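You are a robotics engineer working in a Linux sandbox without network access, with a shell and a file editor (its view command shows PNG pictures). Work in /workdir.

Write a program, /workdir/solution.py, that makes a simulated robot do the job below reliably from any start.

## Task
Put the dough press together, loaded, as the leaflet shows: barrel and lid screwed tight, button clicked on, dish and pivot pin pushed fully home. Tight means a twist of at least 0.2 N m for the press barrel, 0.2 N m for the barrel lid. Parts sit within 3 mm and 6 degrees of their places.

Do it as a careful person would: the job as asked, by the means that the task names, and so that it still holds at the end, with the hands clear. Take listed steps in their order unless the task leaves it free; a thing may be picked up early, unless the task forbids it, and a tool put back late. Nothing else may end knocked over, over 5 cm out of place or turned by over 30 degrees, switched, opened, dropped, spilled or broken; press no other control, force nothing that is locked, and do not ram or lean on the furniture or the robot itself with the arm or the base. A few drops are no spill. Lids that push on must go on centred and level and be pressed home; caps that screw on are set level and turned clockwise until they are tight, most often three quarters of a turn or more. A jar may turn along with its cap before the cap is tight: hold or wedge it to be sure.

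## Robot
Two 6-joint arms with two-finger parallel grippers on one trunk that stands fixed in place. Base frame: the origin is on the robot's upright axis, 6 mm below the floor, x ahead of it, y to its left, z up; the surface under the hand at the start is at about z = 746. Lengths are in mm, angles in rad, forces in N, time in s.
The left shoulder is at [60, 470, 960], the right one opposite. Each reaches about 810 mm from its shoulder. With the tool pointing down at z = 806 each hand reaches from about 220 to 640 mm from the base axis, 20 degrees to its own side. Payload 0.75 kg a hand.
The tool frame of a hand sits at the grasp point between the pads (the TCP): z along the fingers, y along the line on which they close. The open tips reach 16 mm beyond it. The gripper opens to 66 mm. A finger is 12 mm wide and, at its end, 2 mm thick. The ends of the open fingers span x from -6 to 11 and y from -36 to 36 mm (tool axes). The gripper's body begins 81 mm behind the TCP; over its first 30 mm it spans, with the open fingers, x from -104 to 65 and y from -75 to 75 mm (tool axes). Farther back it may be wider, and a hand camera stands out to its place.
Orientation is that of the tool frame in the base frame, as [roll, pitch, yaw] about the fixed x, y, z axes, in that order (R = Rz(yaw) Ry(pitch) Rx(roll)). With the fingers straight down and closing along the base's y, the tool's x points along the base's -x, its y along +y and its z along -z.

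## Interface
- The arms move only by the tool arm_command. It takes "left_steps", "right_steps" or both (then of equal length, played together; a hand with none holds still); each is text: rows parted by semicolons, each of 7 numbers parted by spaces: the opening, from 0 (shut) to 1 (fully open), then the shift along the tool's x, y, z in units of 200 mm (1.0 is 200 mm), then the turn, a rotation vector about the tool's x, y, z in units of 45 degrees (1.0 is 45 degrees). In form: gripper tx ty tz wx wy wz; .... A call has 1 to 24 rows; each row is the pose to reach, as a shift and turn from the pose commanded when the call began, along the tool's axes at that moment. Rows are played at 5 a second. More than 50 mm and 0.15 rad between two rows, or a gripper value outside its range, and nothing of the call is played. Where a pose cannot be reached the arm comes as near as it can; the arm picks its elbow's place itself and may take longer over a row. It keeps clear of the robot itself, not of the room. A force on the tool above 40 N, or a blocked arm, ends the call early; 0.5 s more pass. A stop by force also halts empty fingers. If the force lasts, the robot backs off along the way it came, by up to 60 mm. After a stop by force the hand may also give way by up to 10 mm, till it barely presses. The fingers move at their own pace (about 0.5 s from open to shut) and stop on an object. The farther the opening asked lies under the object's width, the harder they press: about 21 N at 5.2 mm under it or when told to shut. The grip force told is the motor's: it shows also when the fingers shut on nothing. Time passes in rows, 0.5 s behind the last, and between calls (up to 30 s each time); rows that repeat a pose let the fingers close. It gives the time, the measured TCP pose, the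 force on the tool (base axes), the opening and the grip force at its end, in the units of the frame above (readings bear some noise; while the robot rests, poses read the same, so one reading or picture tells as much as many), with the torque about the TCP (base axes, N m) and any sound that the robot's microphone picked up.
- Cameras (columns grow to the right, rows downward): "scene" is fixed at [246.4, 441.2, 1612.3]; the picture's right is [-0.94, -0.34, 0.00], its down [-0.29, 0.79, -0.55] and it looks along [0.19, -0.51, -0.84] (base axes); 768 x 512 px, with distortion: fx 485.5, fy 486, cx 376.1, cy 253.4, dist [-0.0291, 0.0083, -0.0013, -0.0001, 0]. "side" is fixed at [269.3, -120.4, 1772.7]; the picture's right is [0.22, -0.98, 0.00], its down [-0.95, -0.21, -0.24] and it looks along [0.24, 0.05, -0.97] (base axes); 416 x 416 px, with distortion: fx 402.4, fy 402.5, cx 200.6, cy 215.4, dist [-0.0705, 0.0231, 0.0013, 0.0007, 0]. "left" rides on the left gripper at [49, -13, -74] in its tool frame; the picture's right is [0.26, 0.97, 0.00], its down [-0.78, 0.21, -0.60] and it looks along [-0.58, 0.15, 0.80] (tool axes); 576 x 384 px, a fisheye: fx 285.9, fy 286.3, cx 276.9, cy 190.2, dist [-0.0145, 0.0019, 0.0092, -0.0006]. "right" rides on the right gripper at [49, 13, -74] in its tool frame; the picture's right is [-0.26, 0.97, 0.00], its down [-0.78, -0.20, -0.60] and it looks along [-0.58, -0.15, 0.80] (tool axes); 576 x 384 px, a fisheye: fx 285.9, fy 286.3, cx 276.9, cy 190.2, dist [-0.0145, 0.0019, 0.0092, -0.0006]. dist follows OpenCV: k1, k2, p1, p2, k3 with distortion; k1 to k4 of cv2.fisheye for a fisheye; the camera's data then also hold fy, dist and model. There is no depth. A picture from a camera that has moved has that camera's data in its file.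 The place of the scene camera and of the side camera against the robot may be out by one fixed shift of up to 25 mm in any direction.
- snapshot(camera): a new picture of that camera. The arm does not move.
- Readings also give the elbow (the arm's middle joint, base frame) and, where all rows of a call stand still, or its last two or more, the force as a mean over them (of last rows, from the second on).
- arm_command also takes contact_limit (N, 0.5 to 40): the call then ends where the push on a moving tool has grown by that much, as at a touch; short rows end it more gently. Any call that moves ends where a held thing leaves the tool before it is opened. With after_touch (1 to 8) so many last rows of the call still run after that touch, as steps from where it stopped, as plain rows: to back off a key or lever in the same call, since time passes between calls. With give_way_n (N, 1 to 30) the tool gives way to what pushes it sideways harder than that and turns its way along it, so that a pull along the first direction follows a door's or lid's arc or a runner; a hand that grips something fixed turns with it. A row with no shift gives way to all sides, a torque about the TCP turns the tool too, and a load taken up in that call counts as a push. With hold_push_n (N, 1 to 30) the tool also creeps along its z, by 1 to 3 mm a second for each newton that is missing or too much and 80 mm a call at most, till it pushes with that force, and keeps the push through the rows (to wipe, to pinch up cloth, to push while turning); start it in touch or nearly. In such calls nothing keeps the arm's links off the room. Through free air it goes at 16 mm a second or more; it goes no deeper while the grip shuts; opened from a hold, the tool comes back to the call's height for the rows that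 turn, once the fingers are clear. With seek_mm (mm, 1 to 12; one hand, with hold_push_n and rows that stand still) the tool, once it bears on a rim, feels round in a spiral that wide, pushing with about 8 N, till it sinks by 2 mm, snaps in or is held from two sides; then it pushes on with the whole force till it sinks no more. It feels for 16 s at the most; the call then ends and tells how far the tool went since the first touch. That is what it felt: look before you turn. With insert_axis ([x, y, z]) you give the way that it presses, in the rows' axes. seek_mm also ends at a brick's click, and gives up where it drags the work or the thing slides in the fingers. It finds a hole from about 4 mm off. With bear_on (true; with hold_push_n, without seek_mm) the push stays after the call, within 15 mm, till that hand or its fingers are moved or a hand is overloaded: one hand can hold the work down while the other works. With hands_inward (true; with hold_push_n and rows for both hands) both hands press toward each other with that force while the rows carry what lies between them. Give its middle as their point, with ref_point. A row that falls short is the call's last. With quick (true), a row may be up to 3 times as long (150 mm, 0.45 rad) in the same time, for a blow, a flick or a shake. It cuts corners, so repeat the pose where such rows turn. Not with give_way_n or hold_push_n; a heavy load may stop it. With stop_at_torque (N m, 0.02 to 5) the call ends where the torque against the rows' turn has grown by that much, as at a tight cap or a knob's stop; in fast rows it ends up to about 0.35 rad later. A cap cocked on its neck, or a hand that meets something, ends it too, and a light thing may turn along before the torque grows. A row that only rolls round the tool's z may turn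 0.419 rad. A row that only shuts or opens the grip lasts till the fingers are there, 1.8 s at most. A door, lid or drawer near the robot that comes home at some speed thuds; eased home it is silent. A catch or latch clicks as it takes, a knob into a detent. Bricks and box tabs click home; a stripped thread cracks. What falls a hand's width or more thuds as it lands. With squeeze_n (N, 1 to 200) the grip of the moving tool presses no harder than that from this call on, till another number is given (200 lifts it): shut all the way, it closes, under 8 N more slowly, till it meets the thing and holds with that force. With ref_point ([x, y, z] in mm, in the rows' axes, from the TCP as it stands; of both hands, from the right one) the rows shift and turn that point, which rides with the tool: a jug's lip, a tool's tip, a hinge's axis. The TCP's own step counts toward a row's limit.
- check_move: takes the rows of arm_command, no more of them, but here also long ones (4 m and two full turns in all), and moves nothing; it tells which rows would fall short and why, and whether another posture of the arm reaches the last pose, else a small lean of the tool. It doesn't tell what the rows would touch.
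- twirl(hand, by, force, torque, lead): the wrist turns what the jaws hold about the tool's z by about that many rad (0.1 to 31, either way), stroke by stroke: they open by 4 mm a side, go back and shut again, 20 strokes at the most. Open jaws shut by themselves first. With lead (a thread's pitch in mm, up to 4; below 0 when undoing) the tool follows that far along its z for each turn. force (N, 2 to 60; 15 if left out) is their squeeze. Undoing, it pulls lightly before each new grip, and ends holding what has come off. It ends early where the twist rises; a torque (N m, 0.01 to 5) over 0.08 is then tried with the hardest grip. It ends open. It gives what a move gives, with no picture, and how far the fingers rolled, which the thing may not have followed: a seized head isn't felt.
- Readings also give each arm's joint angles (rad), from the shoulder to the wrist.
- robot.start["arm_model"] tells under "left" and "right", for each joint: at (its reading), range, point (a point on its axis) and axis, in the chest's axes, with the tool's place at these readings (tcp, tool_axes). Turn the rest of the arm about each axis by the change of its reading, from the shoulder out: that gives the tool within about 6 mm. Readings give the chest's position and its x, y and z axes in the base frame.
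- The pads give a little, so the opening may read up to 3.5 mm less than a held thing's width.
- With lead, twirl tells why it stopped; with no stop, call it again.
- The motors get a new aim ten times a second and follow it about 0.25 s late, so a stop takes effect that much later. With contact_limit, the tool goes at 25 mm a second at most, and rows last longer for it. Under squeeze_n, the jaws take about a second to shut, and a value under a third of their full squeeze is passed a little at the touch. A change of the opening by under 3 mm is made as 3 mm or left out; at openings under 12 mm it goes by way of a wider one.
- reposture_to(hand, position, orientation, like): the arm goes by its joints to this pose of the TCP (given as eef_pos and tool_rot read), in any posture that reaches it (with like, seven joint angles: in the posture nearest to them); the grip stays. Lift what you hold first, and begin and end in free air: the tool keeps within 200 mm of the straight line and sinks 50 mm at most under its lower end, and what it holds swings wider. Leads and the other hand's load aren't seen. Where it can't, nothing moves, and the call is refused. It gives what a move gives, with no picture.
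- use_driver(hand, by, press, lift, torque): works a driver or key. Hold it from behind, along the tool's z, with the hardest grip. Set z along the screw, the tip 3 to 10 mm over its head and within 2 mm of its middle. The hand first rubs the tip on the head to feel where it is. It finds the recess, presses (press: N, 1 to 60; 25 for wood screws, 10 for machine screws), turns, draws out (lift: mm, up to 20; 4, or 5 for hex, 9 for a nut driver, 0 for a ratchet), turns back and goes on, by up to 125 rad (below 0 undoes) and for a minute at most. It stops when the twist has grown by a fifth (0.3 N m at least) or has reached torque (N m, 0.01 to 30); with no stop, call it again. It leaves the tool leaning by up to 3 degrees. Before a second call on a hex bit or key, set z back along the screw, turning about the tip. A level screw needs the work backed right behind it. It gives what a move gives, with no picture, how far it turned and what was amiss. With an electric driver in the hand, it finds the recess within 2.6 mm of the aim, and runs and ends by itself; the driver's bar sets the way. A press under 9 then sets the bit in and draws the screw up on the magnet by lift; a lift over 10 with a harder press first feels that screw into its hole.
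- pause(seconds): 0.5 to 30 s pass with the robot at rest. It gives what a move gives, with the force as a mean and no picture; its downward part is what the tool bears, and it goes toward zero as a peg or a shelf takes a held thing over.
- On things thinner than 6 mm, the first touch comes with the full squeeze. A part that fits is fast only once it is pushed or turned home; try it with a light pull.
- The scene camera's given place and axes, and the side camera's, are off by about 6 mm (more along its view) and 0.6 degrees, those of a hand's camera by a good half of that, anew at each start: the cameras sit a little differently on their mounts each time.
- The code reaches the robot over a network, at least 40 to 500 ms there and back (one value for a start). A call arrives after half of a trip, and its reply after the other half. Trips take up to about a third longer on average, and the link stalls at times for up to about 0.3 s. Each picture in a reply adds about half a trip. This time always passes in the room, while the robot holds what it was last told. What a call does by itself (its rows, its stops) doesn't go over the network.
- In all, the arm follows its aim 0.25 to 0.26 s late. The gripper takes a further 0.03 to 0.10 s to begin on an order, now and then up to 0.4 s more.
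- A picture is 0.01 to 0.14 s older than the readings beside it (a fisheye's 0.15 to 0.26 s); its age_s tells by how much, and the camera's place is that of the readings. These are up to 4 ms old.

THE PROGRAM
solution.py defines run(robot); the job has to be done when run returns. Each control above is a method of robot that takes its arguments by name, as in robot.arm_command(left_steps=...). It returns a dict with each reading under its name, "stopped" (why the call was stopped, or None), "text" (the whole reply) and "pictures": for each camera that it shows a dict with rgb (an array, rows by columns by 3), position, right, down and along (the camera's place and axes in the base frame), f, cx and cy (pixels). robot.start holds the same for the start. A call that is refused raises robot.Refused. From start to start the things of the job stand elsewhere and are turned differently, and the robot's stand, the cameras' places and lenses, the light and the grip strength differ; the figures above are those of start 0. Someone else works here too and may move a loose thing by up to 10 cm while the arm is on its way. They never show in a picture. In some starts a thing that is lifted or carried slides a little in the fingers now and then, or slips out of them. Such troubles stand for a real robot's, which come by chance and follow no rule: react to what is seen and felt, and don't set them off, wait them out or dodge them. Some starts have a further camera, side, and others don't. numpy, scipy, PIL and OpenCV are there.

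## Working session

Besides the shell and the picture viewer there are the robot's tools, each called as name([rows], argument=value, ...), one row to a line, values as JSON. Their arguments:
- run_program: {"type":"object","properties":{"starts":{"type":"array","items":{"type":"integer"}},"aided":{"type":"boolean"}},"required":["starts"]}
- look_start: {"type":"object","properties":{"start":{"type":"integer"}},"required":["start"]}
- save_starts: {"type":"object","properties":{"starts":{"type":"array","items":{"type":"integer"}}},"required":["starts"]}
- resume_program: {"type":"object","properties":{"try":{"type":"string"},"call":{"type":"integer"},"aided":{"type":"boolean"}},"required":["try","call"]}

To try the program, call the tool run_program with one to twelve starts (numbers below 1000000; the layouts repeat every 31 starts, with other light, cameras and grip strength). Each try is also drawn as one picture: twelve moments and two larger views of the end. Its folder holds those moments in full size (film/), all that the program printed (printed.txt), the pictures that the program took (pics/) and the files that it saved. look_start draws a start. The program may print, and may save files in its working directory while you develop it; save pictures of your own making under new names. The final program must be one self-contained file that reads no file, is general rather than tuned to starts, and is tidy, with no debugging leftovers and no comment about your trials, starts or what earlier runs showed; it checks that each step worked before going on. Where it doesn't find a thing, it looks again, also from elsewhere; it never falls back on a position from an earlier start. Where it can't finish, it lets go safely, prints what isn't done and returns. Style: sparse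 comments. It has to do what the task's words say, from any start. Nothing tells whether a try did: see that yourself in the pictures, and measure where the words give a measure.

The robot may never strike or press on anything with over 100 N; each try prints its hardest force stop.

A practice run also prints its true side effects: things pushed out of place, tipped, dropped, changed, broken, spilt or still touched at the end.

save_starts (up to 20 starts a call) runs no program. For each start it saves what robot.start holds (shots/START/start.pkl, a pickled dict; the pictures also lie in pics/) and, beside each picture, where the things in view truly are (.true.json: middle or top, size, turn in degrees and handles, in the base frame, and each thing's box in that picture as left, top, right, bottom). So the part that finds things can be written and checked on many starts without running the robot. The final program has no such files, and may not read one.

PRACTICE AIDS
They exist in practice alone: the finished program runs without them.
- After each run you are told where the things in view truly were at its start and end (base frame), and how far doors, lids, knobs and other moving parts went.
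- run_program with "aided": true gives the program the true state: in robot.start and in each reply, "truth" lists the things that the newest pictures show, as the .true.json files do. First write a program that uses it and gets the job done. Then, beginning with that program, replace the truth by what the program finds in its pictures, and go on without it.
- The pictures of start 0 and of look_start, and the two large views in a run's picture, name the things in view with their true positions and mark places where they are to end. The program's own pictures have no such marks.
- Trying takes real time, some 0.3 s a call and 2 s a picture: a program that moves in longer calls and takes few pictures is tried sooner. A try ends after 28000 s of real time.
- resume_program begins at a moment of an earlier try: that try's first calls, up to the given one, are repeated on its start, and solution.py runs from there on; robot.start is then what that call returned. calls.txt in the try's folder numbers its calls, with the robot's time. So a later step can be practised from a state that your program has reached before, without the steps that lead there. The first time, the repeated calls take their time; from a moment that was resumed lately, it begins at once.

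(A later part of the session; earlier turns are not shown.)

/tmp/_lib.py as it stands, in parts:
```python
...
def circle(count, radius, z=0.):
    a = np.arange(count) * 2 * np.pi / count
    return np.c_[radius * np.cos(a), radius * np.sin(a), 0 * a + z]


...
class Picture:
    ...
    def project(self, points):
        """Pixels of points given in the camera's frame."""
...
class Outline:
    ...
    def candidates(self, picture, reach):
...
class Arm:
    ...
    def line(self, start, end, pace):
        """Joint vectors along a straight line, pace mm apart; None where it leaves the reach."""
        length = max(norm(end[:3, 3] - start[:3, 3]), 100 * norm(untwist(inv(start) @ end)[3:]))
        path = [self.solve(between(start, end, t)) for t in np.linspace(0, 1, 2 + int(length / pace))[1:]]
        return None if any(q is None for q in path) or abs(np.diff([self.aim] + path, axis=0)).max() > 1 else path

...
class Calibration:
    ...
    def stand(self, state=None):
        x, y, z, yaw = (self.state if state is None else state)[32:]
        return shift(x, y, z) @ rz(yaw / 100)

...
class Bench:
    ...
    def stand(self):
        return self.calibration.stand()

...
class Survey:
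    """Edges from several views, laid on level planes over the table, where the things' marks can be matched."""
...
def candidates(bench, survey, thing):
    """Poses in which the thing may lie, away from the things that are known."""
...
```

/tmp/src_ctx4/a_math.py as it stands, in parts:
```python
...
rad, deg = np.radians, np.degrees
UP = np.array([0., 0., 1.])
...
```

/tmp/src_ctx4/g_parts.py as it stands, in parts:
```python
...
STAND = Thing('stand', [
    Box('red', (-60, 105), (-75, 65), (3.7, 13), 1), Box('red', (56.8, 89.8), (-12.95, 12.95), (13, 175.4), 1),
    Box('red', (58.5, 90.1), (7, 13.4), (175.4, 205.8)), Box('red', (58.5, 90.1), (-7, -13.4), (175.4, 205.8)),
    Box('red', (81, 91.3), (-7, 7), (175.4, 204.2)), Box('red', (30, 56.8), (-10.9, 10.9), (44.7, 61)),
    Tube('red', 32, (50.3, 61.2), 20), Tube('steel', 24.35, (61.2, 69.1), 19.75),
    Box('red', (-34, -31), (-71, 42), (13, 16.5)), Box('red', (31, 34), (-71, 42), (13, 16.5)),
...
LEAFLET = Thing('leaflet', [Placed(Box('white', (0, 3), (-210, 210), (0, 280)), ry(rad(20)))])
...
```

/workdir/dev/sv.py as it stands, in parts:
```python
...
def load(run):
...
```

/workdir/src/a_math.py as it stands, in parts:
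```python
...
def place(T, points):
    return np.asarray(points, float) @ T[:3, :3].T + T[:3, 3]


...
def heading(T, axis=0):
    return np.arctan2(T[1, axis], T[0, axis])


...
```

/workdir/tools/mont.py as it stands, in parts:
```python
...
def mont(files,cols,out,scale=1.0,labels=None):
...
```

```bash
cd /workdir && for f in dev/t_asm.py dev/t1.py dev/t2.py dev/t3.py dev/fake.py dev/plan_all.py dev/map_goal.py dev/t_survey.py dev/sv.py dev/t_detect.py tools/build.py tools/ed.py tools/show.py tools/lay.py; do echo "#### $f"; cat $f; done
```

```text
#### dev/t_asm.py
import os, glob as _g


def peek(bench, arm, point=(0, 0, 120), tilt=62, dist=230):
    o = arm.partner
    for d, az in ((dist, 0), (dist, 20), (dist, -20), (dist + 50, 0), (dist + 100, 0)):
        T = gazing(o, place(bench.stand, point), az, tilt, d); q = o.solve(T)
        if q is not None and bench.clearance(o, q, OPEN, {**bench.poses(), HAND: arm.tool()}, floor=20) > 22:
            o.opening = OPEN
            if abs(q - o.q).max() > .05: bench.travel(o, T, alone=False)
            return View(bench, o)


def checkpoint(bench, step):
    names = lambda d: {t.name: p for t, p in d.items()}
    arms = [{k: (v.name if k == 'held' and v else v) for k, v in vars(a).items() if k not in ('robot', 'reply', 'partner')} for a in bench.arms]
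    t = max(a.reply['t'] for a in bench.arms)
    pickle.dump(dict(step=step, calls=CALLS[0], key=np.r_[bench.left.q, bench.right.q], t=t, arms=arms, loose=names(bench.loose), fitted=names(bench.fitted), ground=bench.ground,
                     state=bench.calibration.state, cov=bench.calibration.covariance), open(f'cp_{CALLS[0]}_{step}.pkl', 'wb'))
    note('CHECKPOINT', step, t); save_log()


def begin(robot):
    robot = Counting(robot)
    if robot.start['t'] > 1:
        robot.start.setdefault('pictures', {})
        for s in ('left', 'right'):
            robot.start['pictures'][s] = pickle.load(open('/workdir/shots/0/start.pkl', 'rb'))['pictures'][s]
        bench = Bench(robot); key = np.r_[bench.left.q, bench.right.q]
        cp = min((pickle.load(open(f, 'rb')) for f in _g.glob('/workdir/runs/*/cp_*.pkl')), key=lambda c: 100 * abs(c['key'] - key).max() + abs(c['t'] - robot.start['t']))
        note('RESUME', cp['step'], cp['t'], robot.start['t'], abs(cp['key'] - key).max() * 1000)
        by = {t.name: t for t in NAMES}; CALLS[0] = cp['calls']
        for a, d in zip(bench.arms, cp['arms']):
            vars(a).update(d); a.held = a.held and by[a.held]; a.adrift = True
        bench.loose, bench.fitted = ({by[k]: v for k, v in cp[w].items()} for w in ('loose', 'fitted'))
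        bench.calibration = Calibration(bench.arms, np.eye(4)); bench.calibration.state, bench.calibration.covariance, bench.ground = cp['state'], cp['cov'], cp['ground']
        return bench, cp['step']
    bench = Bench(robot)
    for a in bench.arms:
        note('mount', find_mount(a, Picture(robot.start['pictures'][a.side])))
    for a in bench.arms[::-1]:
        a.restart(a.solve(aimed((340, -a.sign * 440, 1060), 0, 0)))
    robot.snapshot(camera='scene')
    P = true_poses(TRUTH); bench.calibration = Calibration(bench.arms, P.pop(STAND)); bench.loose = P
    bench.ground = ConvexHull(np.concatenate([place(p, t.points)[:, :2] for t, p in bench.poses([LEAFLET]).items()])).equations
    for a in bench.arms:
        note('views', measure_stand(bench, a, 5))
    return bench, 'start'


def refresh(bench):
    P = true_poses(TRUTH); D = bench.stand @ inv(P[STAND])
    for t in list(bench.loose) + [LEAFLET] * (LEAFLET in P):
        if t not in bench.loose or norm((P[t] - bench.loose[t])[:2, 3]) > 15:
            note('MOVED', t.name); bench.loose[t] = P[t]


def drive(robot, steps):
    bench, done = begin(robot); names = ['start'] + [s.__name__ for s in steps]
    try:
        for s in steps[names.index(done):]:
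            note('=====', s.__name__); refresh(bench); s(bench)
            bench.left.send([bench.left.order]); checkpoint(bench, s.__name__)
    except Exception as e:
        import traceback; note(traceback.format_exc()); print('FAILED', s.__name__, repr(e))
    save_log()
#### dev/t1.py
def dish(bench):
    back = bench.stand[:3, 1]
    arm, seat = fetch(bench, DISH, lambda tool: [shift(*UP * up - 80 * back) @ tool for up in (5, 40)])
    bench.travel(arm, carrying(arm, bench.stand @ shift(0, -80, 40) @ seat))
    arm.glide(carrying(arm, bench.stand @ shift(0, -80, 12) @ seat), 8, .6)
    S = sight(bench, arm)
    arm.glide(carrying(arm, S @ shift(0, -70, 7) @ seat), 4, .6)
    S = sight(bench, arm); tell(DISH)
    for y, z in ((-60, 1), (-40, 1), (-20, 1), (-10, 1), (-3, 1), (0, 1), (3, 1), (6, 1)):
        arm.glide(carrying(arm, S @ shift(0, y, z) @ seat), 4); tell(DISH)
    sight(bench, arm); peek(bench, arm, (0, 0, 30), 50)
    release(bench, arm, DISH); tell(DISH, STAND)
    bench.fitted[DISH] = SEATS[DISH]


def vertical(bench, thing, entry, depths, z):
    arm, seat = fetch(bench, thing, from_above(entry))
    tool = line_up(bench, arm, seat, entry); tell(thing)
    peek(bench, arm, (0, 0, z))
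    for d in depths:
        miss = arm.glide(shift(z=d) @ tool, 2); tell(thing)
        if miss[2] > 3.5: break
    sight(bench, arm); peek(bench, arm, (0, 0, z))
    release(bench, arm, thing); tell(thing, STAND)
    bench.fitted[thing] = SEATS[thing]
    peek(bench, arm, (0, 0, z))


def die(bench): vertical(bench, DIE, 4, (3, 1, -1, -3, -5), 70)
def barrel(bench): vertical(bench, BARREL, 18.5, (17, 14, 11, 8, 5, 2, -1, -4), 90)


def run(robot): drive(robot, [place_stand, dish, die, barrel])
#### dev/t2.py
def screw_test(bench, thing, top, strokes, squeeze=200):
    arm = bench.left
    def tool(a, S): return S @ aimed((0, 0, top + 3), rad(a), 0)
    note('q', arm.solve(tool(40, bench.stand)), arm.solve(tool(-40, bench.stand)))
    arm.opening = OPEN
    bench.travel(arm, shift(z=40) @ tool(0, bench.stand))
    arm.glide(shift(z=25) @ tool(0, bench.stand), 5, .6)
    S = View(bench, arm).find_press((1.5, 1.5, 1.5, .35, .35, .35)).world
    arm.glide(shift(z=8) @ tool(0, S), 5, .6)
    arm.glide(tool(0, S), 3, .6)
    for k in range(strokes):
        arm.glide(tool(40, S), 14, .3)
        arm.grip(0, squeeze); tell(thing, STAND)
        for a in range(30, -41, -10):
            q = arm.aim.copy(); q[5] += rad(10); arm.follow([q])
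            t = TRUTH[NAMES[thing]]
            note('turn', a, 'lag', (arm.order - arm.q)[5] * 1000, 'M', arm.moment[2], 'F', arm.force, 'w', arm.width, t['yaw'], t['foot_top_z'], t['tilt'], sound(arm.reply))
        arm.relax(); arm.grip(OPEN); tell(thing, STAND)
    arm.glide(shift(z=40) @ arm.tool(), 10)
    peek(bench, arm, (0, 0, 100))


def screw_barrel(bench): screw_test(bench, BARREL, 140, 9)
def run(robot): drive(robot, [place_stand, dish, die, barrel, screw_barrel])


def screw(bench, thing, top):
    arm = bench.left
    def tool(a, S, z=0): return S @ aimed((0, 0, top + 8 + z), rad(a), 0)
    arm.opening = OPEN
    bench.travel(arm, tool(0, bench.stand, 40))
    arm.glide(tool(0, bench.stand, 25), 5, .4)
    S = View(bench, arm).find_press((1.5, 1.5, 1.5, .35, .35, .35)).world
    arm.glide(tool(40, S, 10), 12, .4)
    for k in range(12):
        arm.glide(tool(40, S, -.55 * k), 14, .3)
        arm.grip(0); tell(thing)
        q0 = arm.q
        try:
            arm.follow([arm.aim + np.eye(6)[5] * a for a in np.linspace(0, rad(80), 16)[1:]], stop_at_torque=.2)
            note('stroke', deg(arm.q - q0)[5], arm.moment)
        except Stopped:
            note('stopped', deg(arm.q - q0)[5], arm.moment, arm.width); tell(thing, STAND)
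            for _ in range(5):
                arm.send([arm.order + np.eye(6)[5] * .03] * 2); note('more', deg(arm.q - q0)[5], (arm.order - arm.q)[5], arm.moment, arm.width, sound(arm.reply)); tell(thing, STAND)
                if arm.moment[2] > .45: break
            break
        arm.relax(); arm.grip(OPEN)
    release(bench, arm, thing); tell(thing, STAND)
    peek(bench, arm, (0, 0, 100))


def screw_more(bench): screw(bench, BARREL, 134)
def dough(bench): vertical(bench, DOUGH, 58, (55, 50, 44, 38, 33, 31), 130)
def plunger(bench): vertical(bench, PLUNGER, 18, (17, 14, 11, 8, 5, 2, 0), 140)
def lid(bench): vertical(bench, LID, 46, (42, 30, 16, 11, 8, 5, 2, -1), 150)
def screw_lid(bench): screw(bench, LID, TRUTH['barrel lid']['foot_top_z'][1] - TRUTH['dough press stand']['foot_top_z'][0])
def run(robot): drive(robot, [place_stand, dish, die, barrel, screw_barrel, screw_more, dough, plunger, lid, screw_lid])
#### dev/t3.py
def button(bench):
    thing = BUTTON; SEATS[BUTTON] = shift(z=171)
    arm, seat = fetch(bench, thing, from_above(8))
    tool = line_up(bench, arm, seat, 8); tell(thing)
    peek(bench, arm, (0, 0, 180), 70)
    for d in (7, 5, 3, 1, -1, -4, -7, -10, -14, -18, -22, -26, -30):
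        miss = arm.glide(shift(z=d) @ tool, 2); tell(thing, PLUNGER)
        if 'snap' in arm.reply['text'] or arm.force[2] > 28: break
    sight(bench, arm); peek(bench, arm, (0, 0, 180), 70)
    release(bench, arm, thing); tell(thing, PLUNGER, DOUGH, STAND)
    bench.fitted[thing] = SEATS[thing]
    peek(bench, arm, (0, 0, 180), 70)
def lever(bench): vertical(bench, LEVER, 20, (19, 16, 12, 8, 4, 2, 0, -2), 190)
STEPS = [place_stand, dish, die, barrel, screw_barrel, screw_more, dough, plunger, lid, screw_lid, button, lever]
def run(robot): drive(robot, STEPS)


def lever(bench):
    thing = LEVER
    arm, seat = fetch(bench, thing, from_above(20))
    tool = line_up(bench, arm, shift(-2) @ seat, 21); tell(thing)
    X = bench.stand[:3, 0]
    for x, d in ((0, 18), (0, 12), (0, 6), (2, 3), (5, 2), (6, 0), (5, -3), (4, -6)):
        miss = arm.glide(shift(*X * x + UP * d) @ tool, 2); tell(thing)
    release(bench, arm, thing); tell(thing, STAND)
    bench.fitted[thing] = SEATS[thing]
    peek(bench, arm, (60, 0, 190), 70)


def pin(bench):
    Y = bench.stand[:3, 1]
    arm, seat = fetch(bench, PIN, lambda tool: [shift(*UP * up - 50 * Y) @ tool for up in (0, 30)])
    tell(PIN, CRADLE)
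    bench.travel(arm, carrying(arm, bench.stand @ shift(0, -55, 20) @ seat))
    arm.glide(carrying(arm, bench.stand @ shift(0, -50, 4) @ seat), 4, .6)
    for y, z in ((-44, 1), (-39, 0), (-36, 0)):
        S = sight(bench, arm)
        arm.glide(carrying(arm, S @ shift(0, y, z) @ seat), 2, .6); tell(PIN)
    peek(bench, arm, (72, -20, 190), 60)
    note('FED', feed(arm, carrying(arm, S @ seat), S[:3, 1], (25, 0, 0), .5)); tell(LEVER, STAND)
    sight(bench, arm); peek(bench, arm, (72, -20, 190), 60)
    release(bench, arm, PIN); tell(PIN, LEVER, STAND)
    peek(bench, arm, (72, -20, 190), 60)
STEPS[-1:] = [lever, pin]
#### dev/fake.py
import sys; sys.path.insert(0,'/workdir/tools')
import L
from L import *
CLOCK=[0.]
def _send(self,orders,**o):
    last=self.order
    for q in orders:
        d=untwist(inv(self.links(last)[-1])@self.links(q)[-1]); CLOCK[0]+=.2*max(1,np.ceil(norm(d[:3])/47),np.ceil(norm(d[3:])/.145)); last=q
    CLOCK[0]+=.8
    self.order=orders[-1]; self.q=self.aim; self.pose=self.tool()
    if self.opening: self.width=self.opening
    elif not self.held:
        p=(self.tool()@PAD)[:3,3][None]; P=B[0].poses()
        t=min((t for t in P if t.width),key=lambda t:t.gap(P[t],p)); self.width=t.width
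def _restart(self,q): self.q=self.aim=self.order=q; self.pose=self.tool()
class FF:
    score=1.;count=100
class FV:
    def __init__(s,bench,arm): s.bench,s.arm=bench,arm; CLOCK[0]+=.8; PICS[0]+=1
    def find(s,shape,pose,*a,**k): f=FF(); f.world=pose; return f
    def find_press(s,*a,**k): return s.find(0,s.bench.stand)
    def find_held(s,*a,**k): return FF()
B=[None]; PICS=[0]
Arm.send=_send; Arm.restart=_restart; L.View=FV; Calibration.update=lambda *a:True
def fake(n,out=None,jit=None):
    b=Bench(FakeRobot(n)); B[0]=b; CLOCK[0]=0; PICS[0]=0
    P=true_poses(truth(n))
    if jit is not None: P={k:jit@v for k,v in P.items()}
    b.calibration=Calibration(b.arms,P.pop(STAND)); b.loose=P
    b.ground=ConvexHull(np.concatenate([place(p,t.points)[:,:2] for t,p in b.poses([LEAFLET]).items()])).equations
    OUT[:]=[out] if out else []
    return b
def top(b,label='',sc=.55):
    im=np.full((int(620*sc),int(1000*sc),3),255,np.uint8); f=lambda P:np.c_[(520-P[:,1])*sc,(790-P[:,0])*sc].astype(np.int32)
    g=np.array([(x,y) for x in range(170,790,10) for y in range(-480,520,10)])
    for u in f(g[(g@b.ground[:,:2].T+b.ground[:,2]).max(1)<0]): cv2.circle(im,tuple(int(v) for v in u),3,(230,230,230),-1)
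    for t,p in b.poses().items():
        P=f(place(p,t.points)); cv2.polylines(im,[cv2.convexHull(P)],True,(0,0,200) if t is STAND else (0,0,0),1); cv2.putText(im,t.name[:3],tuple(int(v) for v in P.mean(0)-[10,0]),0,.35,(200,0,0))
    for a in b.arms:
        cv2.polylines(im,[f(np.array([T[:3,3] for T in a.links(a.q)]))],False,(0,150,0),1)
    cv2.putText(im,label,(5,12),0,.45,(0,0,0)); return im
#### dev/plan_all.py
import sys; sys.path.insert(0,'/workdir/dev')
from fake import *
import io,traceback
from multiprocessing import Pool
exec(open('/workdir/dev/t_asm.py').read()+open('/workdir/dev/t1.py').read(),vars(L)); L.peek=lambda *a:0
def one(n):
    o=io.StringIO(); b=fake(n,o); t=time.time()
    try:
        place_stand(b)
        if os.environ.get('S'): raise Trouble('done')
        o.seek(0); o.truncate()
        for s in (L.dish,L.die,L.barrel): s(b)
        for th,e in((DOUGH,58),(PLUNGER,18),(LID,46),(BUTTON,8),(LEVER,20)): L.vertical(b,th,e,(0,),100)
        r='ok'
    except Trouble as e: r=str(e)+' @'+'>'.join(f.name for f in traceback.extract_tb(e.__traceback__)[1:])
    print(n,r,'%.0fs sim %.0f'%(time.time()-t,CLOCK[0]),' '.join('~'*('ASIDE' in l)+l.split()[2]+('(%s%.0f)'%(l.split()[3][0],float(l.split()[5])) if 'FETCH' in l else '') +(l.split()[3] if 'STROKE' in l else '') for l in o.getvalue().split('\n') if 'ASIDE' in l or 'FETCH' in l or 'STROKE' in l),flush=True)
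    return None if r=='ok' else top(b,f'{n} {r}')
with Pool(2) as p: I=[i for i in p.map(one,[int(a) for a in sys.argv[1:]] or range(31),1) if i is not None]
if I: mont(I[:9],3,'/workdir/v/m.png')
#### dev/map_goal.py
import sys; sys.path.insert(0,'/workdir/dev')
from fake import *
from multiprocessing import Pool
def one(g):
    x,y,yaw=g; b=fake(0); b.loose={}; b.calibration.state[[32,33,35]]=x,y,100*rad(yaw); b.calibration.state[34]=749; S=b.stand; Y=S[:3,1]; out=[]
    ways={DISH:lambda tool:[shift(*UP*up-80*Y)@tool for up in (5,40)],DIE:from_above(4),BARREL:from_above(18),DOUGH:from_above(58),PLUNGER:from_above(18),LID:from_above(46),BUTTON:from_above(8),LEVER:from_above(20),PIN:lambda tool:[shift(*UP*up-50*Y)@tool for up in (0,20)]}
    for t,w in ways.items():
        out.append([min(best_tool(b,a,t,g,[S@SEATS[t]@tw for tw in t.twins],w)[0] for g,_ in (t.grasps[:7] if t is BARREL else t.grasps)) for a in b.arms]); b.fitted[t]=SEATS[t]
    out.append([strain(a,aimed(S[:3,3]+UP*190,a.bearing(S[:3,3]),0)) for a in b.arms])
    return np.array(out)
G=[(x,y,yaw) for x,y in ((350,0),(390,35),(420,70),(390,110),(390,-40)) for yaw in range(-180,180,30)]
with Pool(2) as p: R=p.map(one,G,1)
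print(' '*17,'dish    die     barrel  dough   plunger lid     button  lever   pin     screw')
for g,r in zip(G,R): print('%4d %4d %5d  '%g,' '.join(' '.join('%3.1f'%min(v,9.9) if v<np.inf else ' - ' for v in row)+'|' for row in r).replace('| ','|'))
#### dev/t_survey.py
def run(robot):
    robot = Counting(robot); bench = Bench(robot)
    try:
        for a in bench.arms:
            note('mount', find_mount(a, Picture(robot.start['pictures'][a.side])))
        for a in bench.arms[::-1]:
            a.restart(a.solve(aimed((340, -a.sign * 440, 1060), 0, 0)))
        bench.calibration = Calibration(bench.arms, shift(2000, 0, 746))
        for a in bench.arms:
            for p in ((330, -a.sign * 300, 1040), (300, -a.sign * 150, 1040)):
                bench.travel(a, aimed(p, a.sign * rad(35), rad(5))); View(bench, a)
        bench.park(bench.right)
        r = robot.snapshot(camera='scene'); LOG.append(('snap', 'scene', CALLS[0], dict(r['pictures']['scene']), 0, 0, 0, 0, [], dict(TRUTH)))
        P = true_poses(TRUTH); bench.calibration = Calibration(bench.arms, P.pop(STAND))
        for a in bench.arms[::-1]:
            note('views', measure_stand(bench, a, 5))
            for x, y, tilt in ((560, 0, 15), (290, 0, -8), (290, 170, -8), (560, 170, 8), (560, 340, 8), (290, 340, -8)):
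                p = np.array([x, -a.sign * y, bench.table])
                view_from(bench, a, gazing(a, p, -deg(a.bearing(p)) * y / 340, tilt, 350))
        LOG.append(('cal', bench.calibration.state, bench.calibration.covariance))
    except Exception as e:
        import traceback; note(traceback.format_exc()); print('FAILED', repr(e))
    save_log()
#### dev/sv.py
import sys; sys.path.insert(0,'/workdir/tools')
import L
from L import *
from show import rgb
def load(run):
    lg=log(run); n=int(run.split('start')[1])%31
    b=Bench(FakeRobot(n)); S=[l for l in lg if l[0]=='snap']; cal=[l for l in lg if l[0]=='cal'][0]
    b.calibration=Calibration(b.arms,np.eye(4)); b.calibration.state,b.calibration.covariance=cal[1:]
    for i,a in enumerate(b.arms): a.errors=cal[1][16*i:16*i+16]
    V=[]
    for l in S:
        if l[1]=='scene': continue
        v=View.__new__(View); v.bench=b; v.arm=getattr(b,l[1]); v.q=l[4]; v.arm.mount=l[6]; v.picture=Picture({**l[3],'rgb':rgb(l)})
        v.hand=[(finger_solids(l[5]),inv(l[6]))]; v.fits=[]; v.call=l[2]; v.nf=len(l[8]); V.append(v)
    P=true_poses(S[-1][9]); D=b.stand@inv(P[STAND]); b.true=P
    return b,V,{t:D@p for t,p in P.items()}
#### dev/t_detect.py
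import sys; sys.path.insert(0,'/workdir/dev')
from sv import *
import io
from multiprocessing import Pool
L.look_closely=lambda b,t,p:p
def one(n):
    b,V,P=load(f'024_start{n}'); t0=time.time(); o=io.StringIO(); OUT[:]=[o]
    s=Survey([v for v in V[4:] if not v.nf],b.table,[(STAND.shape,b.stand)]); out=f'{n:2d} '
    for t in list(MARKS)[1:]:
        locate(b,s,t)
        if t is DOUGH: b.loose[SAUCER]=b.loose[DOUGH]@inv(ON_SAUCER)
        l=[l for l in o.getvalue().split('\n') if 'LOCATE' in l][-1].replace('[',' ').replace(']',' ').split(); i=l.index('merit')
        yaw=0 if t.spins_at(P[t]) else deg(wrap(heading(b.loose[t]@inv(P[t])),np.pi if t in(DISH,BARREL) else 2*np.pi))
        out+=f'|{t.name[:3]}{norm((b.loose[t]-P[t])[:2,3]):3.0f}{abs(yaw):2.0f} {l[i+3][-2:]} {l[i+1][-2:]}/{(l+["--"])[i+5][-2:]}'
    print(out,round(time.time()-t0),flush=True)
with Pool(2) as p: p.map(one,range(12),1)
#### tools/build.py
import sys,glob,re
def build(final=False,tail=()):
    out=[]
    for f in sorted(glob.glob('/workdir/src/*.py')):
        if final and f.split('/')[-1].startswith('y_'): continue
        s=open(f).read().rstrip('\n')
        if final: s='\n'.join(l for l in s.split('\n') if not l.endswith('#D'))
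        out.append(s)
    out+=[open(t).read() for t in tail]
    return '\n\n\n'.join(out).rstrip('\n')+'\n'
if __name__=='__main__':
    a=sys.argv[1:]; src=build('final' in a,[x for x in a if x.endswith('.py')]); compile(src,'solution.py','exec')
    open('/workdir/solution.py','w').write(src); print(len(src.split('\n')),'lines')
#### tools/ed.py
def ed(f,*pairs):
    p='/workdir/'+(f if '/' in f else __import__('glob').glob('/workdir/src/'+f+'*')[0][9:]); s=open(p).read()
    for a,b in zip(pairs[::2],pairs[1::2]):
        if isinstance(a,tuple):
            i=s.index(a[0]); j=s.index(a[1],i) if a[1] else len(s); s=s[:i]+b+s[j:]
        else:
            assert s.count(a)==1,(f,s.count(a),a); s=s.replace(a,b)
    open(p,'w').write(s)
#### tools/show.py
"""show.py RUN call[,call..] [crop x0 y0 x1 y1 | auto] : snapshots with their fits -> v/m.png"""
import sys,pickle,glob,cv2,numpy as np,os
sys.path.insert(0,'/workdir/tools'); from mont import mont
def load(run): return [l for l in pickle.load(open(sorted(glob.glob(f'/workdir/runs/{run}'))[-1]+'/log.pkl','rb')) if l[0]=='snap']
def rgb(l): return cv2.imdecode(np.frombuffer(l[3]['rgb'],np.uint8),1)
def pic(l,sc=1.,box=None,dots=True):
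    im=cv2.resize((255*(rgb(l)[:,:,::-1]/255.)**.75).astype(np.uint8),None,fx=sc,fy=sc,interpolation=cv2.INTER_CUBIC)
    for f in l[8] if dots else []:
        for u,c,g in zip(f['pixels'],f['crease'],f['good']):
            cv2.circle(im,tuple(int(v) for v in (u+.5)*sc*16-8),14,((0,255,0) if not c else (255,255,0)) if g else (255,0,255),-1,cv2.LINE_AA,4)
    im=im[::-1,::-1]
    if box: b=(np.array(box)*sc).astype(int); im=im[b[1]:b[3],b[0]:b[2]]
    return im.copy()
if __name__=='__main__':
    ims,labs=[],[]; box=[int(v) for v in os.environ['BOX'].split(',')] if 'BOX' in os.environ else None
    for a in sys.argv[1:]:
        run,_,calls=a.partition(':'); S=load(run)
        if not calls: print(run,' '.join(f'{l[2]}{l[1][0]}{len(l[8])}' for l in S)); continue
        for c in calls.split(','):
            l=min(S,key=lambda l:abs(l[2]-int(c))); ims.append(pic(l,float(os.environ.get('SC',1)),box,'RAW' not in os.environ)); labs.append(f'{run[-8:]} {l[2]} {l[1]}')
    if ims: mont(ims,int(os.environ.get('COLS',min(len(ims),max(1,1500//ims[0].shape[1])))),'/workdir/v/m.png',1.,labs)
#### tools/lay.py
import json,glob,pickle
def truth(s):
    T={}
    for f in glob.glob(f'/workdir/shots/{s}/pics/*.true.json'):
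        for t in json.load(open(f))['things']: T[t['name']]=t
    return T
if __name__=='__main__':
  N=['dough press stand','catch dish','noodle die','press barrel','dough roll','plunger','barrel lid','thrust button','press lever','pivot pin','leaflet']
  print(N)
  for s in range(40):
    T=truth(s)
    d=pickle.load(open(f'/workdir/shots/{s}/start.pkl','rb'))
    o=f'{s:2d} {"S" if "side" in d["pictures"] else "-"} z{T["dough press stand"]["foot_top_z"][0]:.0f} '
    for n in N:
        t=T.get(n)
        o+='| --- ' if t is None else f'|{t["centre"][0]:.0f},{t["centre"][1]:.0f}'+(f',{t["yaw"]:.0f}' if n in('dough press stand','catch dish','press barrel','press lever','pivot pin','leaflet') else '')+(f' T{t["tilt"]}' if t['tilt'] not in (0,2) and n not in ('press barrel','pivot pin') or (n in ('press barrel','pivot pin') and t['tilt']!=90) else '')
    print(o, [k for k in T if k not in N+['pin cradle','dough saucer']] if s<3 else '')
```

```bash
cd /workdir && cat tools/L.py tools/mont.py; python3 tools/lay.py | head -33; ls runs | tail -20; cat shots/0/pics/000_scene.true.json | head -c 2500
```

```text
import os; os.environ['OMP_NUM_THREADS']=os.environ['OPENBLAS_NUM_THREADS']='1'
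import sys,pickle,glob,json,time; sys.path[:0]=['/workdir/tools']
import build as _b
_s=_b.build(); open('/tmp/_lib.py','w').write(_s); exec(compile(_s,'/tmp/_lib.py','exec'),globals())
from mont import mont
from lay import truth
np.set_printoptions(precision=2,suppress=True,linewidth=170)
def snaps(run): return [l for l in pickle.load(open(glob.glob(f'/workdir/runs/{run}*')[0]+'/log.pkl','rb')) if l[0]=='snap']
def rpose(r,h): return frame(Rotation.from_euler('xyz',r[h+'_tool_rot']).as_matrix(),r[h+'_eef_pos'])
def draw(pic,fits,sc=3,box=None,size=None,flip=True):
    fits=fits if isinstance(fits,list) else [fits]
    U=np.concatenate([(f.outline if hasattr(f,'outline') else f).pixels for f in fits]+[np.zeros((0,2))])
    if box is None: box=(*np.maximum(U.min(0)-10,0),*np.minimum(U.max(0)+10,pic.size)) if len(U) else (0,0,*pic.size)
    if size: sc=size/max(box[2]-box[0],box[3]-box[1])
    im=cv2.resize((255*(pic.data['rgb'][:,:,::-1]/255.)**.7).astype(np.uint8),None,fx=sc,fy=sc,interpolation=cv2.INTER_CUBIC)
    for f in fits:
        o=f.outline if hasattr(f,'outline') else f
        for j,(u,kd) in enumerate(zip(o.pixels,o.kind)):
            good=hasattr(f,'miss') and len(f.miss)==len(o.pixels) and abs(f.miss[j])<1.2 and f.trust[j]>.08
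            cv2.circle(im,tuple(int(v) for v in (u+.5)*sc*16-8),16,((0,255,0) if kd!='crease' else (255,255,0)) if good else (255,0,255),-1,cv2.LINE_AA,4)
    b=(np.array(box)*sc).astype(int); im=im[b[1]:b[3],b[0]:b[2]]
    return (im[::-1,::-1] if flip else im).copy()
def bundle(make,par,views,free,rounds=6,R=3,sig=.8,spread=(10,10,10,5,5,5),step=3.1,quiet=False):
    """views: dict(p=Picture,T=pose in cam,T0=prior,b=blockers,kw=extra args of make,g=group id sharing a pose correction)"""
    Pr=np.diag(1/(np.array(spread,float)*[1,1,1,1.75,1.75,1.75])**2); m=len(free)
    for v in views: v.setdefault('T0',v['T'])
    for it in range(rounds):
        H=np.eye(m)*.5; g=np.zeros(m); G={}; tot=[]
        for i,v in enumerate(views):
            kw=v.get('kw',{}); p,T=v['p'],v['T']; sh=make(par,**kw); S=Outline(p,sh,T,v.get('b',()),step)
            if len(S.points)<5: continue
            pos,w=S.candidates(p,R); eye=inv(T)[:3,3]
            f=lambda T,P:((p.project(place(T,P))-S.pixels)*S.normal).sum(1)
            A=np.array([(f(T@twist(d*TWIST_UNITS*1e-3),S.points)-f(T@twist(-d*TWIST_UNITS*1e-3),S.points))/2e-3 for d in np.eye(6)]).T; B=[]
            for k in free:
                P2=np.concatenate([e[0] for s in make({**par,k:par[k]+1e-4},**kw) for e in s.edges(eye,step)])
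                B.append(f(T,P2[S.keep])/1e-4 if len(P2)==len(S.keep) else np.zeros(len(A)))
            B=np.array(B).T; B[np.abs(B)>60]=0
            q=w/(1+(pos/sig)**2)**2; r=pos[np.arange(len(q)),q.argmax(1)]; q=q.max(1); tot.append(((abs(r)<1.2)&(q>.08)).mean()); q=q/sig**2
            e=G.setdefault(v.get('g',i),dict(aa=Pr.copy(),ab=0,ar=-Pr@(untwist(inv(v['T0'])@T)/TWIST_UNITS),v=[]))
            e['aa']+=A.T@(A*q[:,None]); e['ab']+=A.T@(B*q[:,None]); e['ar']+=A.T@(q*r); e['v'].append(v)
            H+=B.T@(B*q[:,None]); g+=B.T@(q*r)
        for e in G.values(): e['i']=inv(e['aa']); H-=e['ab'].T@e['i']@e['ab']; g-=e['ab'].T@e['i']@e['ar']
        d=np.linalg.solve(H,g)
        for k,x in zip(free,d): par[k]+=x
        for e in G.values():
            for v in e['v']: v['T']=v['T']@twist(e['i']@(e['ar']-e['ab']@d)*TWIST_UNITS)
    if not quiet: print('inl %.2f'%np.mean(tot),' '.join(f'{k}={par[k]:.2f}({s:.2f})' for k,s in zip(free,np.sqrt(np.diag(inv(H))))))
def log(run): return pickle.load(open(glob.glob(f'/workdir/runs/{run}')[0]+'/log.pkl','rb'))
class FakeRobot:
    def __init__(s,n): s.start=pickle.load(open(f'/workdir/shots/{n}/start.pkl','rb'))
import sys,cv2,numpy as np
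def mont(files,cols,out,scale=1.0,labels=None):
    ims=[cv2.imread(f) if isinstance(f,str) else f for f in files]
    h=max(i.shape[0] for i in ims);w=max(i.shape[1] for i in ims)
    rows=(len(ims)+cols-1)//cols
    M=np.zeros((rows*h,cols*w,3),np.uint8)
    for k,i in enumerate(ims):
        i=i.copy()
        if labels: cv2.putText(i,str(labels[k]),(4,16),0,0.55,(0,255,255),1,cv2.LINE_AA)
        M[k//cols*h:k//cols*h+i.shape[0],k%cols*w:k%cols*w+i.shape[1]]=i
    if scale!=1: M=cv2.resize(M,None,fx=scale,fy=scale,interpolation=cv2.INTER_CUBIC if scale>1 else cv2.INTER_AREA)
    cv2.imwrite(out,M)
if __name__=='__main__':
    mont(sys.argv[4:],int(sys.argv[2]),sys.argv[1],float(sys.argv[3]),[f.split('/')[-1][:-4] for f in sys.argv[4:]])
['dough press stand', 'catch dish', 'noodle die', 'press barrel', 'dough roll', 'plunger', 'barrel lid', 'thrust button', 'press lever', 'pivot pin', 'leaflet']
 0 S z746 |558,-52,-101|458,271,-40|495,123|376,-3,116|599,165|412,-390|410,-108|627,77|608,-269,-75|511,-209,-115| ---  []
 1 S z734 |454,145,-36|336,417,70|281,46|238,292,-14|475,403|328,-47|265,-144|606,-121|507,-109,-78|433,-94,-84|726,107,-83 ['blue tiffin tin']
 2 S z747 |506,50,-79|509,222,-85|361,18|668,106,60|627,330|425,-95|357,-194|361,188|646,-95,-97|559,-219,-120| ---  ['pink tray']
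 3 S z748 |478,78,-113|317,337,-101|448,322|576,358,70|470,469|329,77|411,-94|340,-27|635,-22,-84|533,-102,-75|785,196,-93 
 4 S z732 |474,119,-156|423,331,158|318,210|648,35,-93|557,281|332,-106|464,-76|377,-46|610,-126,-89|327,-196,-101| ---  
 5 S z744 |428,53,84|521,240,94|342,374|378,245,-93|462,365|297,159|273,-168|275,43|552,-161,-99|456,-167,-126| ---  
 6 S z741 |546,27,-85|291,255,170|402,37|270,64,158|423,233|291,-33|398,-176|289,-144|516,-252,-76|314,-253,-89| ---  
 7 S z737 |534,44,-85|593,223,78|433,396|385,115,-130|538,339|392,-204|376,-79|667,115|665,-58,-100|499,-113,-122| ---  
 8 S z746 |545,44,153|327,312,1|421,277|358,126,34|529,256|340,-2|379,-239|421,-116|535,-233,-93|465,-274,-97| ---  
 9 S z748 |381,22,172|409,331,-169|599,169|633,43,106|591,318|356,188|328,-188|439,185|595,-128,-120|478,-204,-111| ---  
10 S z748 |464,6,-93|316,68,-69|386,222|507,166,-61|584,285|325,-126|473,-182|587,164|581,-217,-72|359,-238,-62|762,77,-94 
11 S z736 |460,-56,-92|303,89,145|313,-71|576,101,127|455,232|453,95|605,-357|271,-285|602,-183,-96|423,-282,-123|762,47,-94 
12 S z734 |387,135,-178|261,389,-77|262,137|306,280,-174|449,292|236,20|418,-13|205,-91|513,-140,-88|394,-117,-112|675,182,-102 
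13 S z749 |548,-45,-103|423,121,-5|336,7|691,-68,-144|603,216|367,-90|383,-186|490,-175|677,-274,-92|539,-270,-129| ---  
14 S z745 |434,-93,58|362,294,49|370,180|524,100,98|495,236|280,-125|320,-282|260,4|606,-167,-70|460,-293,-112| ---  
15 S z742 |544,120,-8|336,244,-160|570,264|493,-48,129|472,273|237,67|377,30|360,132|609,-124,-79|488,-262,-117| ---  
16 S z732 |477,100,9|296,314,12|389,244|612,277,-125|420,355|274,-68|236,-186|237,75|497,-147,-113|362,-203,-113|678,-50,-93 
17 S z747 |591,105,-132|312,370,-176|289,-6|519,-72,-2|457,304|311,154|400,-49|423,-217|607,-207,-107|342,-185,-117| ---  
18 S z733 |454,86,-28|341,364,-172|292,135|648,46,-118|489,282|342,-188|527,-91|427,-205|653,-119,-89|395,-94,-92| ---  
19 S z733 |549,51,59|263,68,-26|372,99|370,282,20|520,236|379,-19|244,-229|393,-170|540,-178,-130|336,-261,-98| ---  
20 S z738 |594,38,-8|444,308,-124|442,161|391,55,100|623,197|445,-86|365,-206|472,32|580,-150,-116|478,-191,-126| ---  
21 S z732 |529,160,-88|426,422,-81|373,253|334,102,-12|561,342|350,-124|473,-16|616,-184|541,-44,-95|443,-136,-101| ---  
22 S z738 |486,87,91|377,326,-98|270,254|307,105,-83|505,271|362,-61|264,-122|377,201|519,-200,-109|375,-186,-129| ---  
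23 S z749 |533,63,-59|279,242,94|354,159|259,102,5|415,304|351,-43|465,-297|457,-215|569,-174,-99|371,-188,-92| ---  
24 S z733 |387,71,-128|283,323,-102|284,227|566,194,-17|424,269|498,-149|573,-26|458,-277|593,-211,-76|401,-135,-85| ---  
25 S z743 |519,12,-4|365,284,-130|475,156|327,64,82|540,264|348,-295|360,-166|286,150|558,-208,-77|445,-247,-123| ---  
26 S z748 |512,53,156|355,345,25|329,93|286,229,15|479,257|320,-271|273,-185|310,-18|561,-183,-109|443,-124,-126| ---  
27 S z742 |410,-26,1|326,221,113|613,-63|592,121,-87|485,190|266,82|462,-383|258,-101|580,-207,-78|389,-176,-85| ---  
28 S z742 |315,261,-13|292,403,76|568,102|559,343,-134|459,458|288,103|327,-107|510,-84|435,52,-58|326,-24,-90| ---  
29 S z738 |272,86,-115|282,280,4|531,47|461,222,87|399,336|434,-12|315,-93|410,-81|527,-173,-85|368,-197,-130| ---  
30 S z745 |556,106,-158|372,16,47|304,224|353,355,-123|559,272|334,-227|393,-124|480,-207|630,-173,-107|513,-132,-110| ---  
31 S z746 |558,-52,-101|458,271,-40|495,123|376,-3,116|599,165|412,-390|410,-109|627,77|608,-270,-75|510,-209,-115| ---  
016_start10
017_start9
018_start9
019_start9
020_start9
021_start9
022_start9
023_start9
024_start0
024_start1
024_start10
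024_start11
024_start2
024_start3
024_start4
024_start5
024_start6
024_start7
024_start8
024_start9
{"time_s": 0.0, "things": [{"name": "dough press stand", "centre": [558.0, -52.0, 849.0], "size": [165.0, 140.0, 206.0], "yaw": -101.0, "tilt": 0, "foot_top_z": [746.0, 952.0], "box": [269, 162, 367, 296]}, {"name": "catch dish", "centre": [458.0, 271.0, 755.0], "size": [56.0, 115.0, 17.0], "yaw": -40.0, "tilt": 0, "foot_top_z": [746.0, 763.0], "box": [260, 384, 333, 444]}, {"name": "noodle die", "centre": [495.0, 123.0, 753.0], "size": [49.0, 49.0, 14.0], "yaw": 66.0, "tilt": 0, "foot_top_z": [746.0, 761.0], "box": [300, 320, 326, 346]}, {"name": "dough roll", "centre": [599.0, 165.0, 771.0], "size": [44.0, 43.0, 40.0], "yaw": -88.0, "tilt": 0, "foot_top_z": [751.0, 791.0], "box": [238, 316, 265, 346]}, {"name": "plunger", "centre": [412.0, -390.0, 775.0], "size": [49.0, 49.0, 57.0], "yaw": 133.0, "tilt": 0, "foot_top_z": [746.0, 803.0], "box": [424, 143, 440, 160]}, {"name": "press lever", "centre": [608.0, -269.0, 757.0], "size": [191.0, 28.0, 28.0], "yaw": -75.0, "tilt": 2, "foot_top_z": [740.0, 775.0], "box": [334, 142, 344, 203]}, {"name": "pivot pin", "centre": [511.0, -209.0, 760.0], "size": [20.0, 20.0, 51.0], "yaw": -115.0, "tilt": 90, "foot_top_z": [749.0, 772.0], "box": [358, 194, 377, 211]}, {"name": "press barrel", "centre": [376.0, -3.0, 775.0], "size": [58.0, 58.0, 76.0], "yaw": 116.0, "tilt": 90, "foot_top_z": [746.0, 804.0], "box": [377, 268, 411, 316]}, {"name": "barrel lid", "centre": [410.0, -108.0, 756.0], "size": [58.0, 58.0, 19.0], "yaw": 169.0, "tilt": 0, "foot_top_z": [746.0, 765.0], "box": [380, 237, 407, 263]}, {"name": "thrust button", "centre": [627.0, 77.0, 754.0], "size": [29.0, 29.0, 16.0], "yaw": 144.0, "tilt": 0, "foot_top_z": [746.0, 763.0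], "box": [254, 284, 269, 300]}, {"name": "pin cradle", "centre": [508.0, -209.0, 754.0], "size": [50.0, 60.0, 16.0], "yaw": -114.0, "tilt": 0, "foot_top_z": [746.0, 762.0], "box": [351, 189, 385, 219]}, {"name": "dough saucer", "centre": [599.0, 165.0, 753.0], "size": [90.0, 90.0, 13.0], "yaw": -88.0, "tilt": 0, "foot_top_z": [746.0, 759.0], "box": [229, 313, 277, 357]}]}
```

View /workdir/start0/pics/000_scene.png

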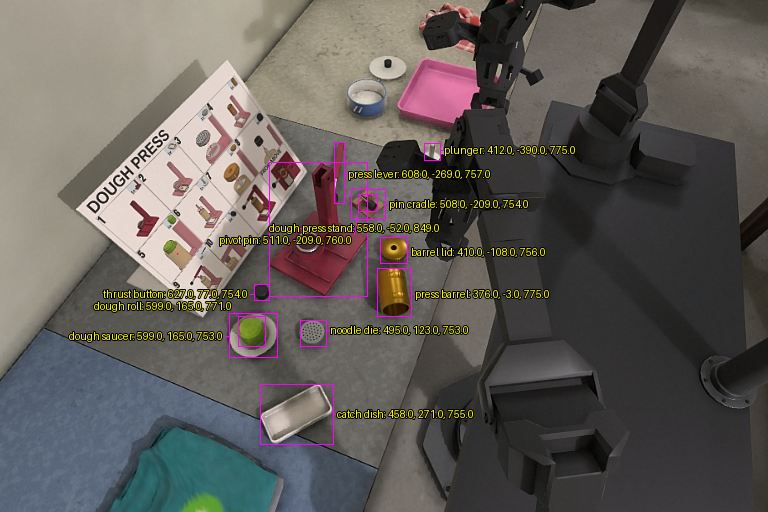

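```bash
cd /workdir && cat > dev/t_leaf.py <<'EOF'
import sys; sys.path.insert(0,'/workdir/dev')
from sv import *
from multiprocessing import Pool
def one(n):
    b,V,P=load(f'024_start{n}')
    s=Survey([v for v in V[4:] if not v.nf],b.table,[(STAND.shape,b.stand)])
    tot=0;pts=s.GRID+UP*b.table
    for v,w in zip(s.views,s.weights):
        px=v.picture.project(place(inv(v.camera),pts)).astype(np.float32)
        tot=tot+cv2.remap(v.picture.image,px,None,cv2.INTER_LINEAR)*w[...,None]
    im=(255*(tot/(sum(s.weights)[...,None]+1e-6)/255)**.7).astype(np.uint8)[:,:,::-1].copy()
    f=lambda p:tuple(int(v) for v in ((p[:2]-s.GRID[0,0,:2])/2.5)[::-1])
    if LEAFLET in P:
        for y in (-210,210): cv2.circle(im,f(place(P[LEAFLET],(0,y,0))),3,(0,255,0),1)
        print(n,P[LEAFLET][:2,3],deg(heading(P[LEAFLET])),place(inv(P[LEAFLET]),b.stand[:3,3]))
    for i,p in enumerate(candidates(b,s,LEAFLET)):
        cv2.line(im,f(place(p,(0,-210,0))),f(place(p,(0,210,0))),(0,0,255) if i==0 else (255,0,0),1)
    return im[::-1,::-1]
with Pool(2) as p: mont(p.map(one,range(12),1),3,'/workdir/v/m.png',1.,list(range(12)))
EOF
python3 dev/t_leaf.py
```

```text
0 [697.08 -40.08] -4.684082354096518 [-127.71    0.64    0.  ]
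3 [691.37 203.37] -2.504616406079769 [-192.01 -114.47    0.  ]
4 [718.71   9.59] -8.957404012635829 [-238.4    82.29    0.  ]
6 [645.8  -54.63] -4.003250129345329 [-101.25   97.33    0.  ]
8 [ 676.79 -136.77] 0.3406626064522697 [-109.22  166.33    0.  ]
10 [667.67  78.54] -4.656141716365973 [-191.71  -69.03    0.  ]
1 [633.69  92.6 ] 7.3315937155632085 [-182.39   89.87    0.  ]
2 [769.33  53.98] 3.8292361845882343 [-253.55   38.52    0.  ]
5 [654.85  60.01] -7.73666902408245 [-221.97  -60.7     0.  ]
7 [731.56 124.42] -3.8458972513618064 [-189.27  -63.2     0.  ]
9 [725.59 144.97] -3.0960661442749746 [-314.27 -154.5     0.  ]
11 [667.32  51.75] -4.45872676083709 [-204.09 -170.04    0.  ]
```

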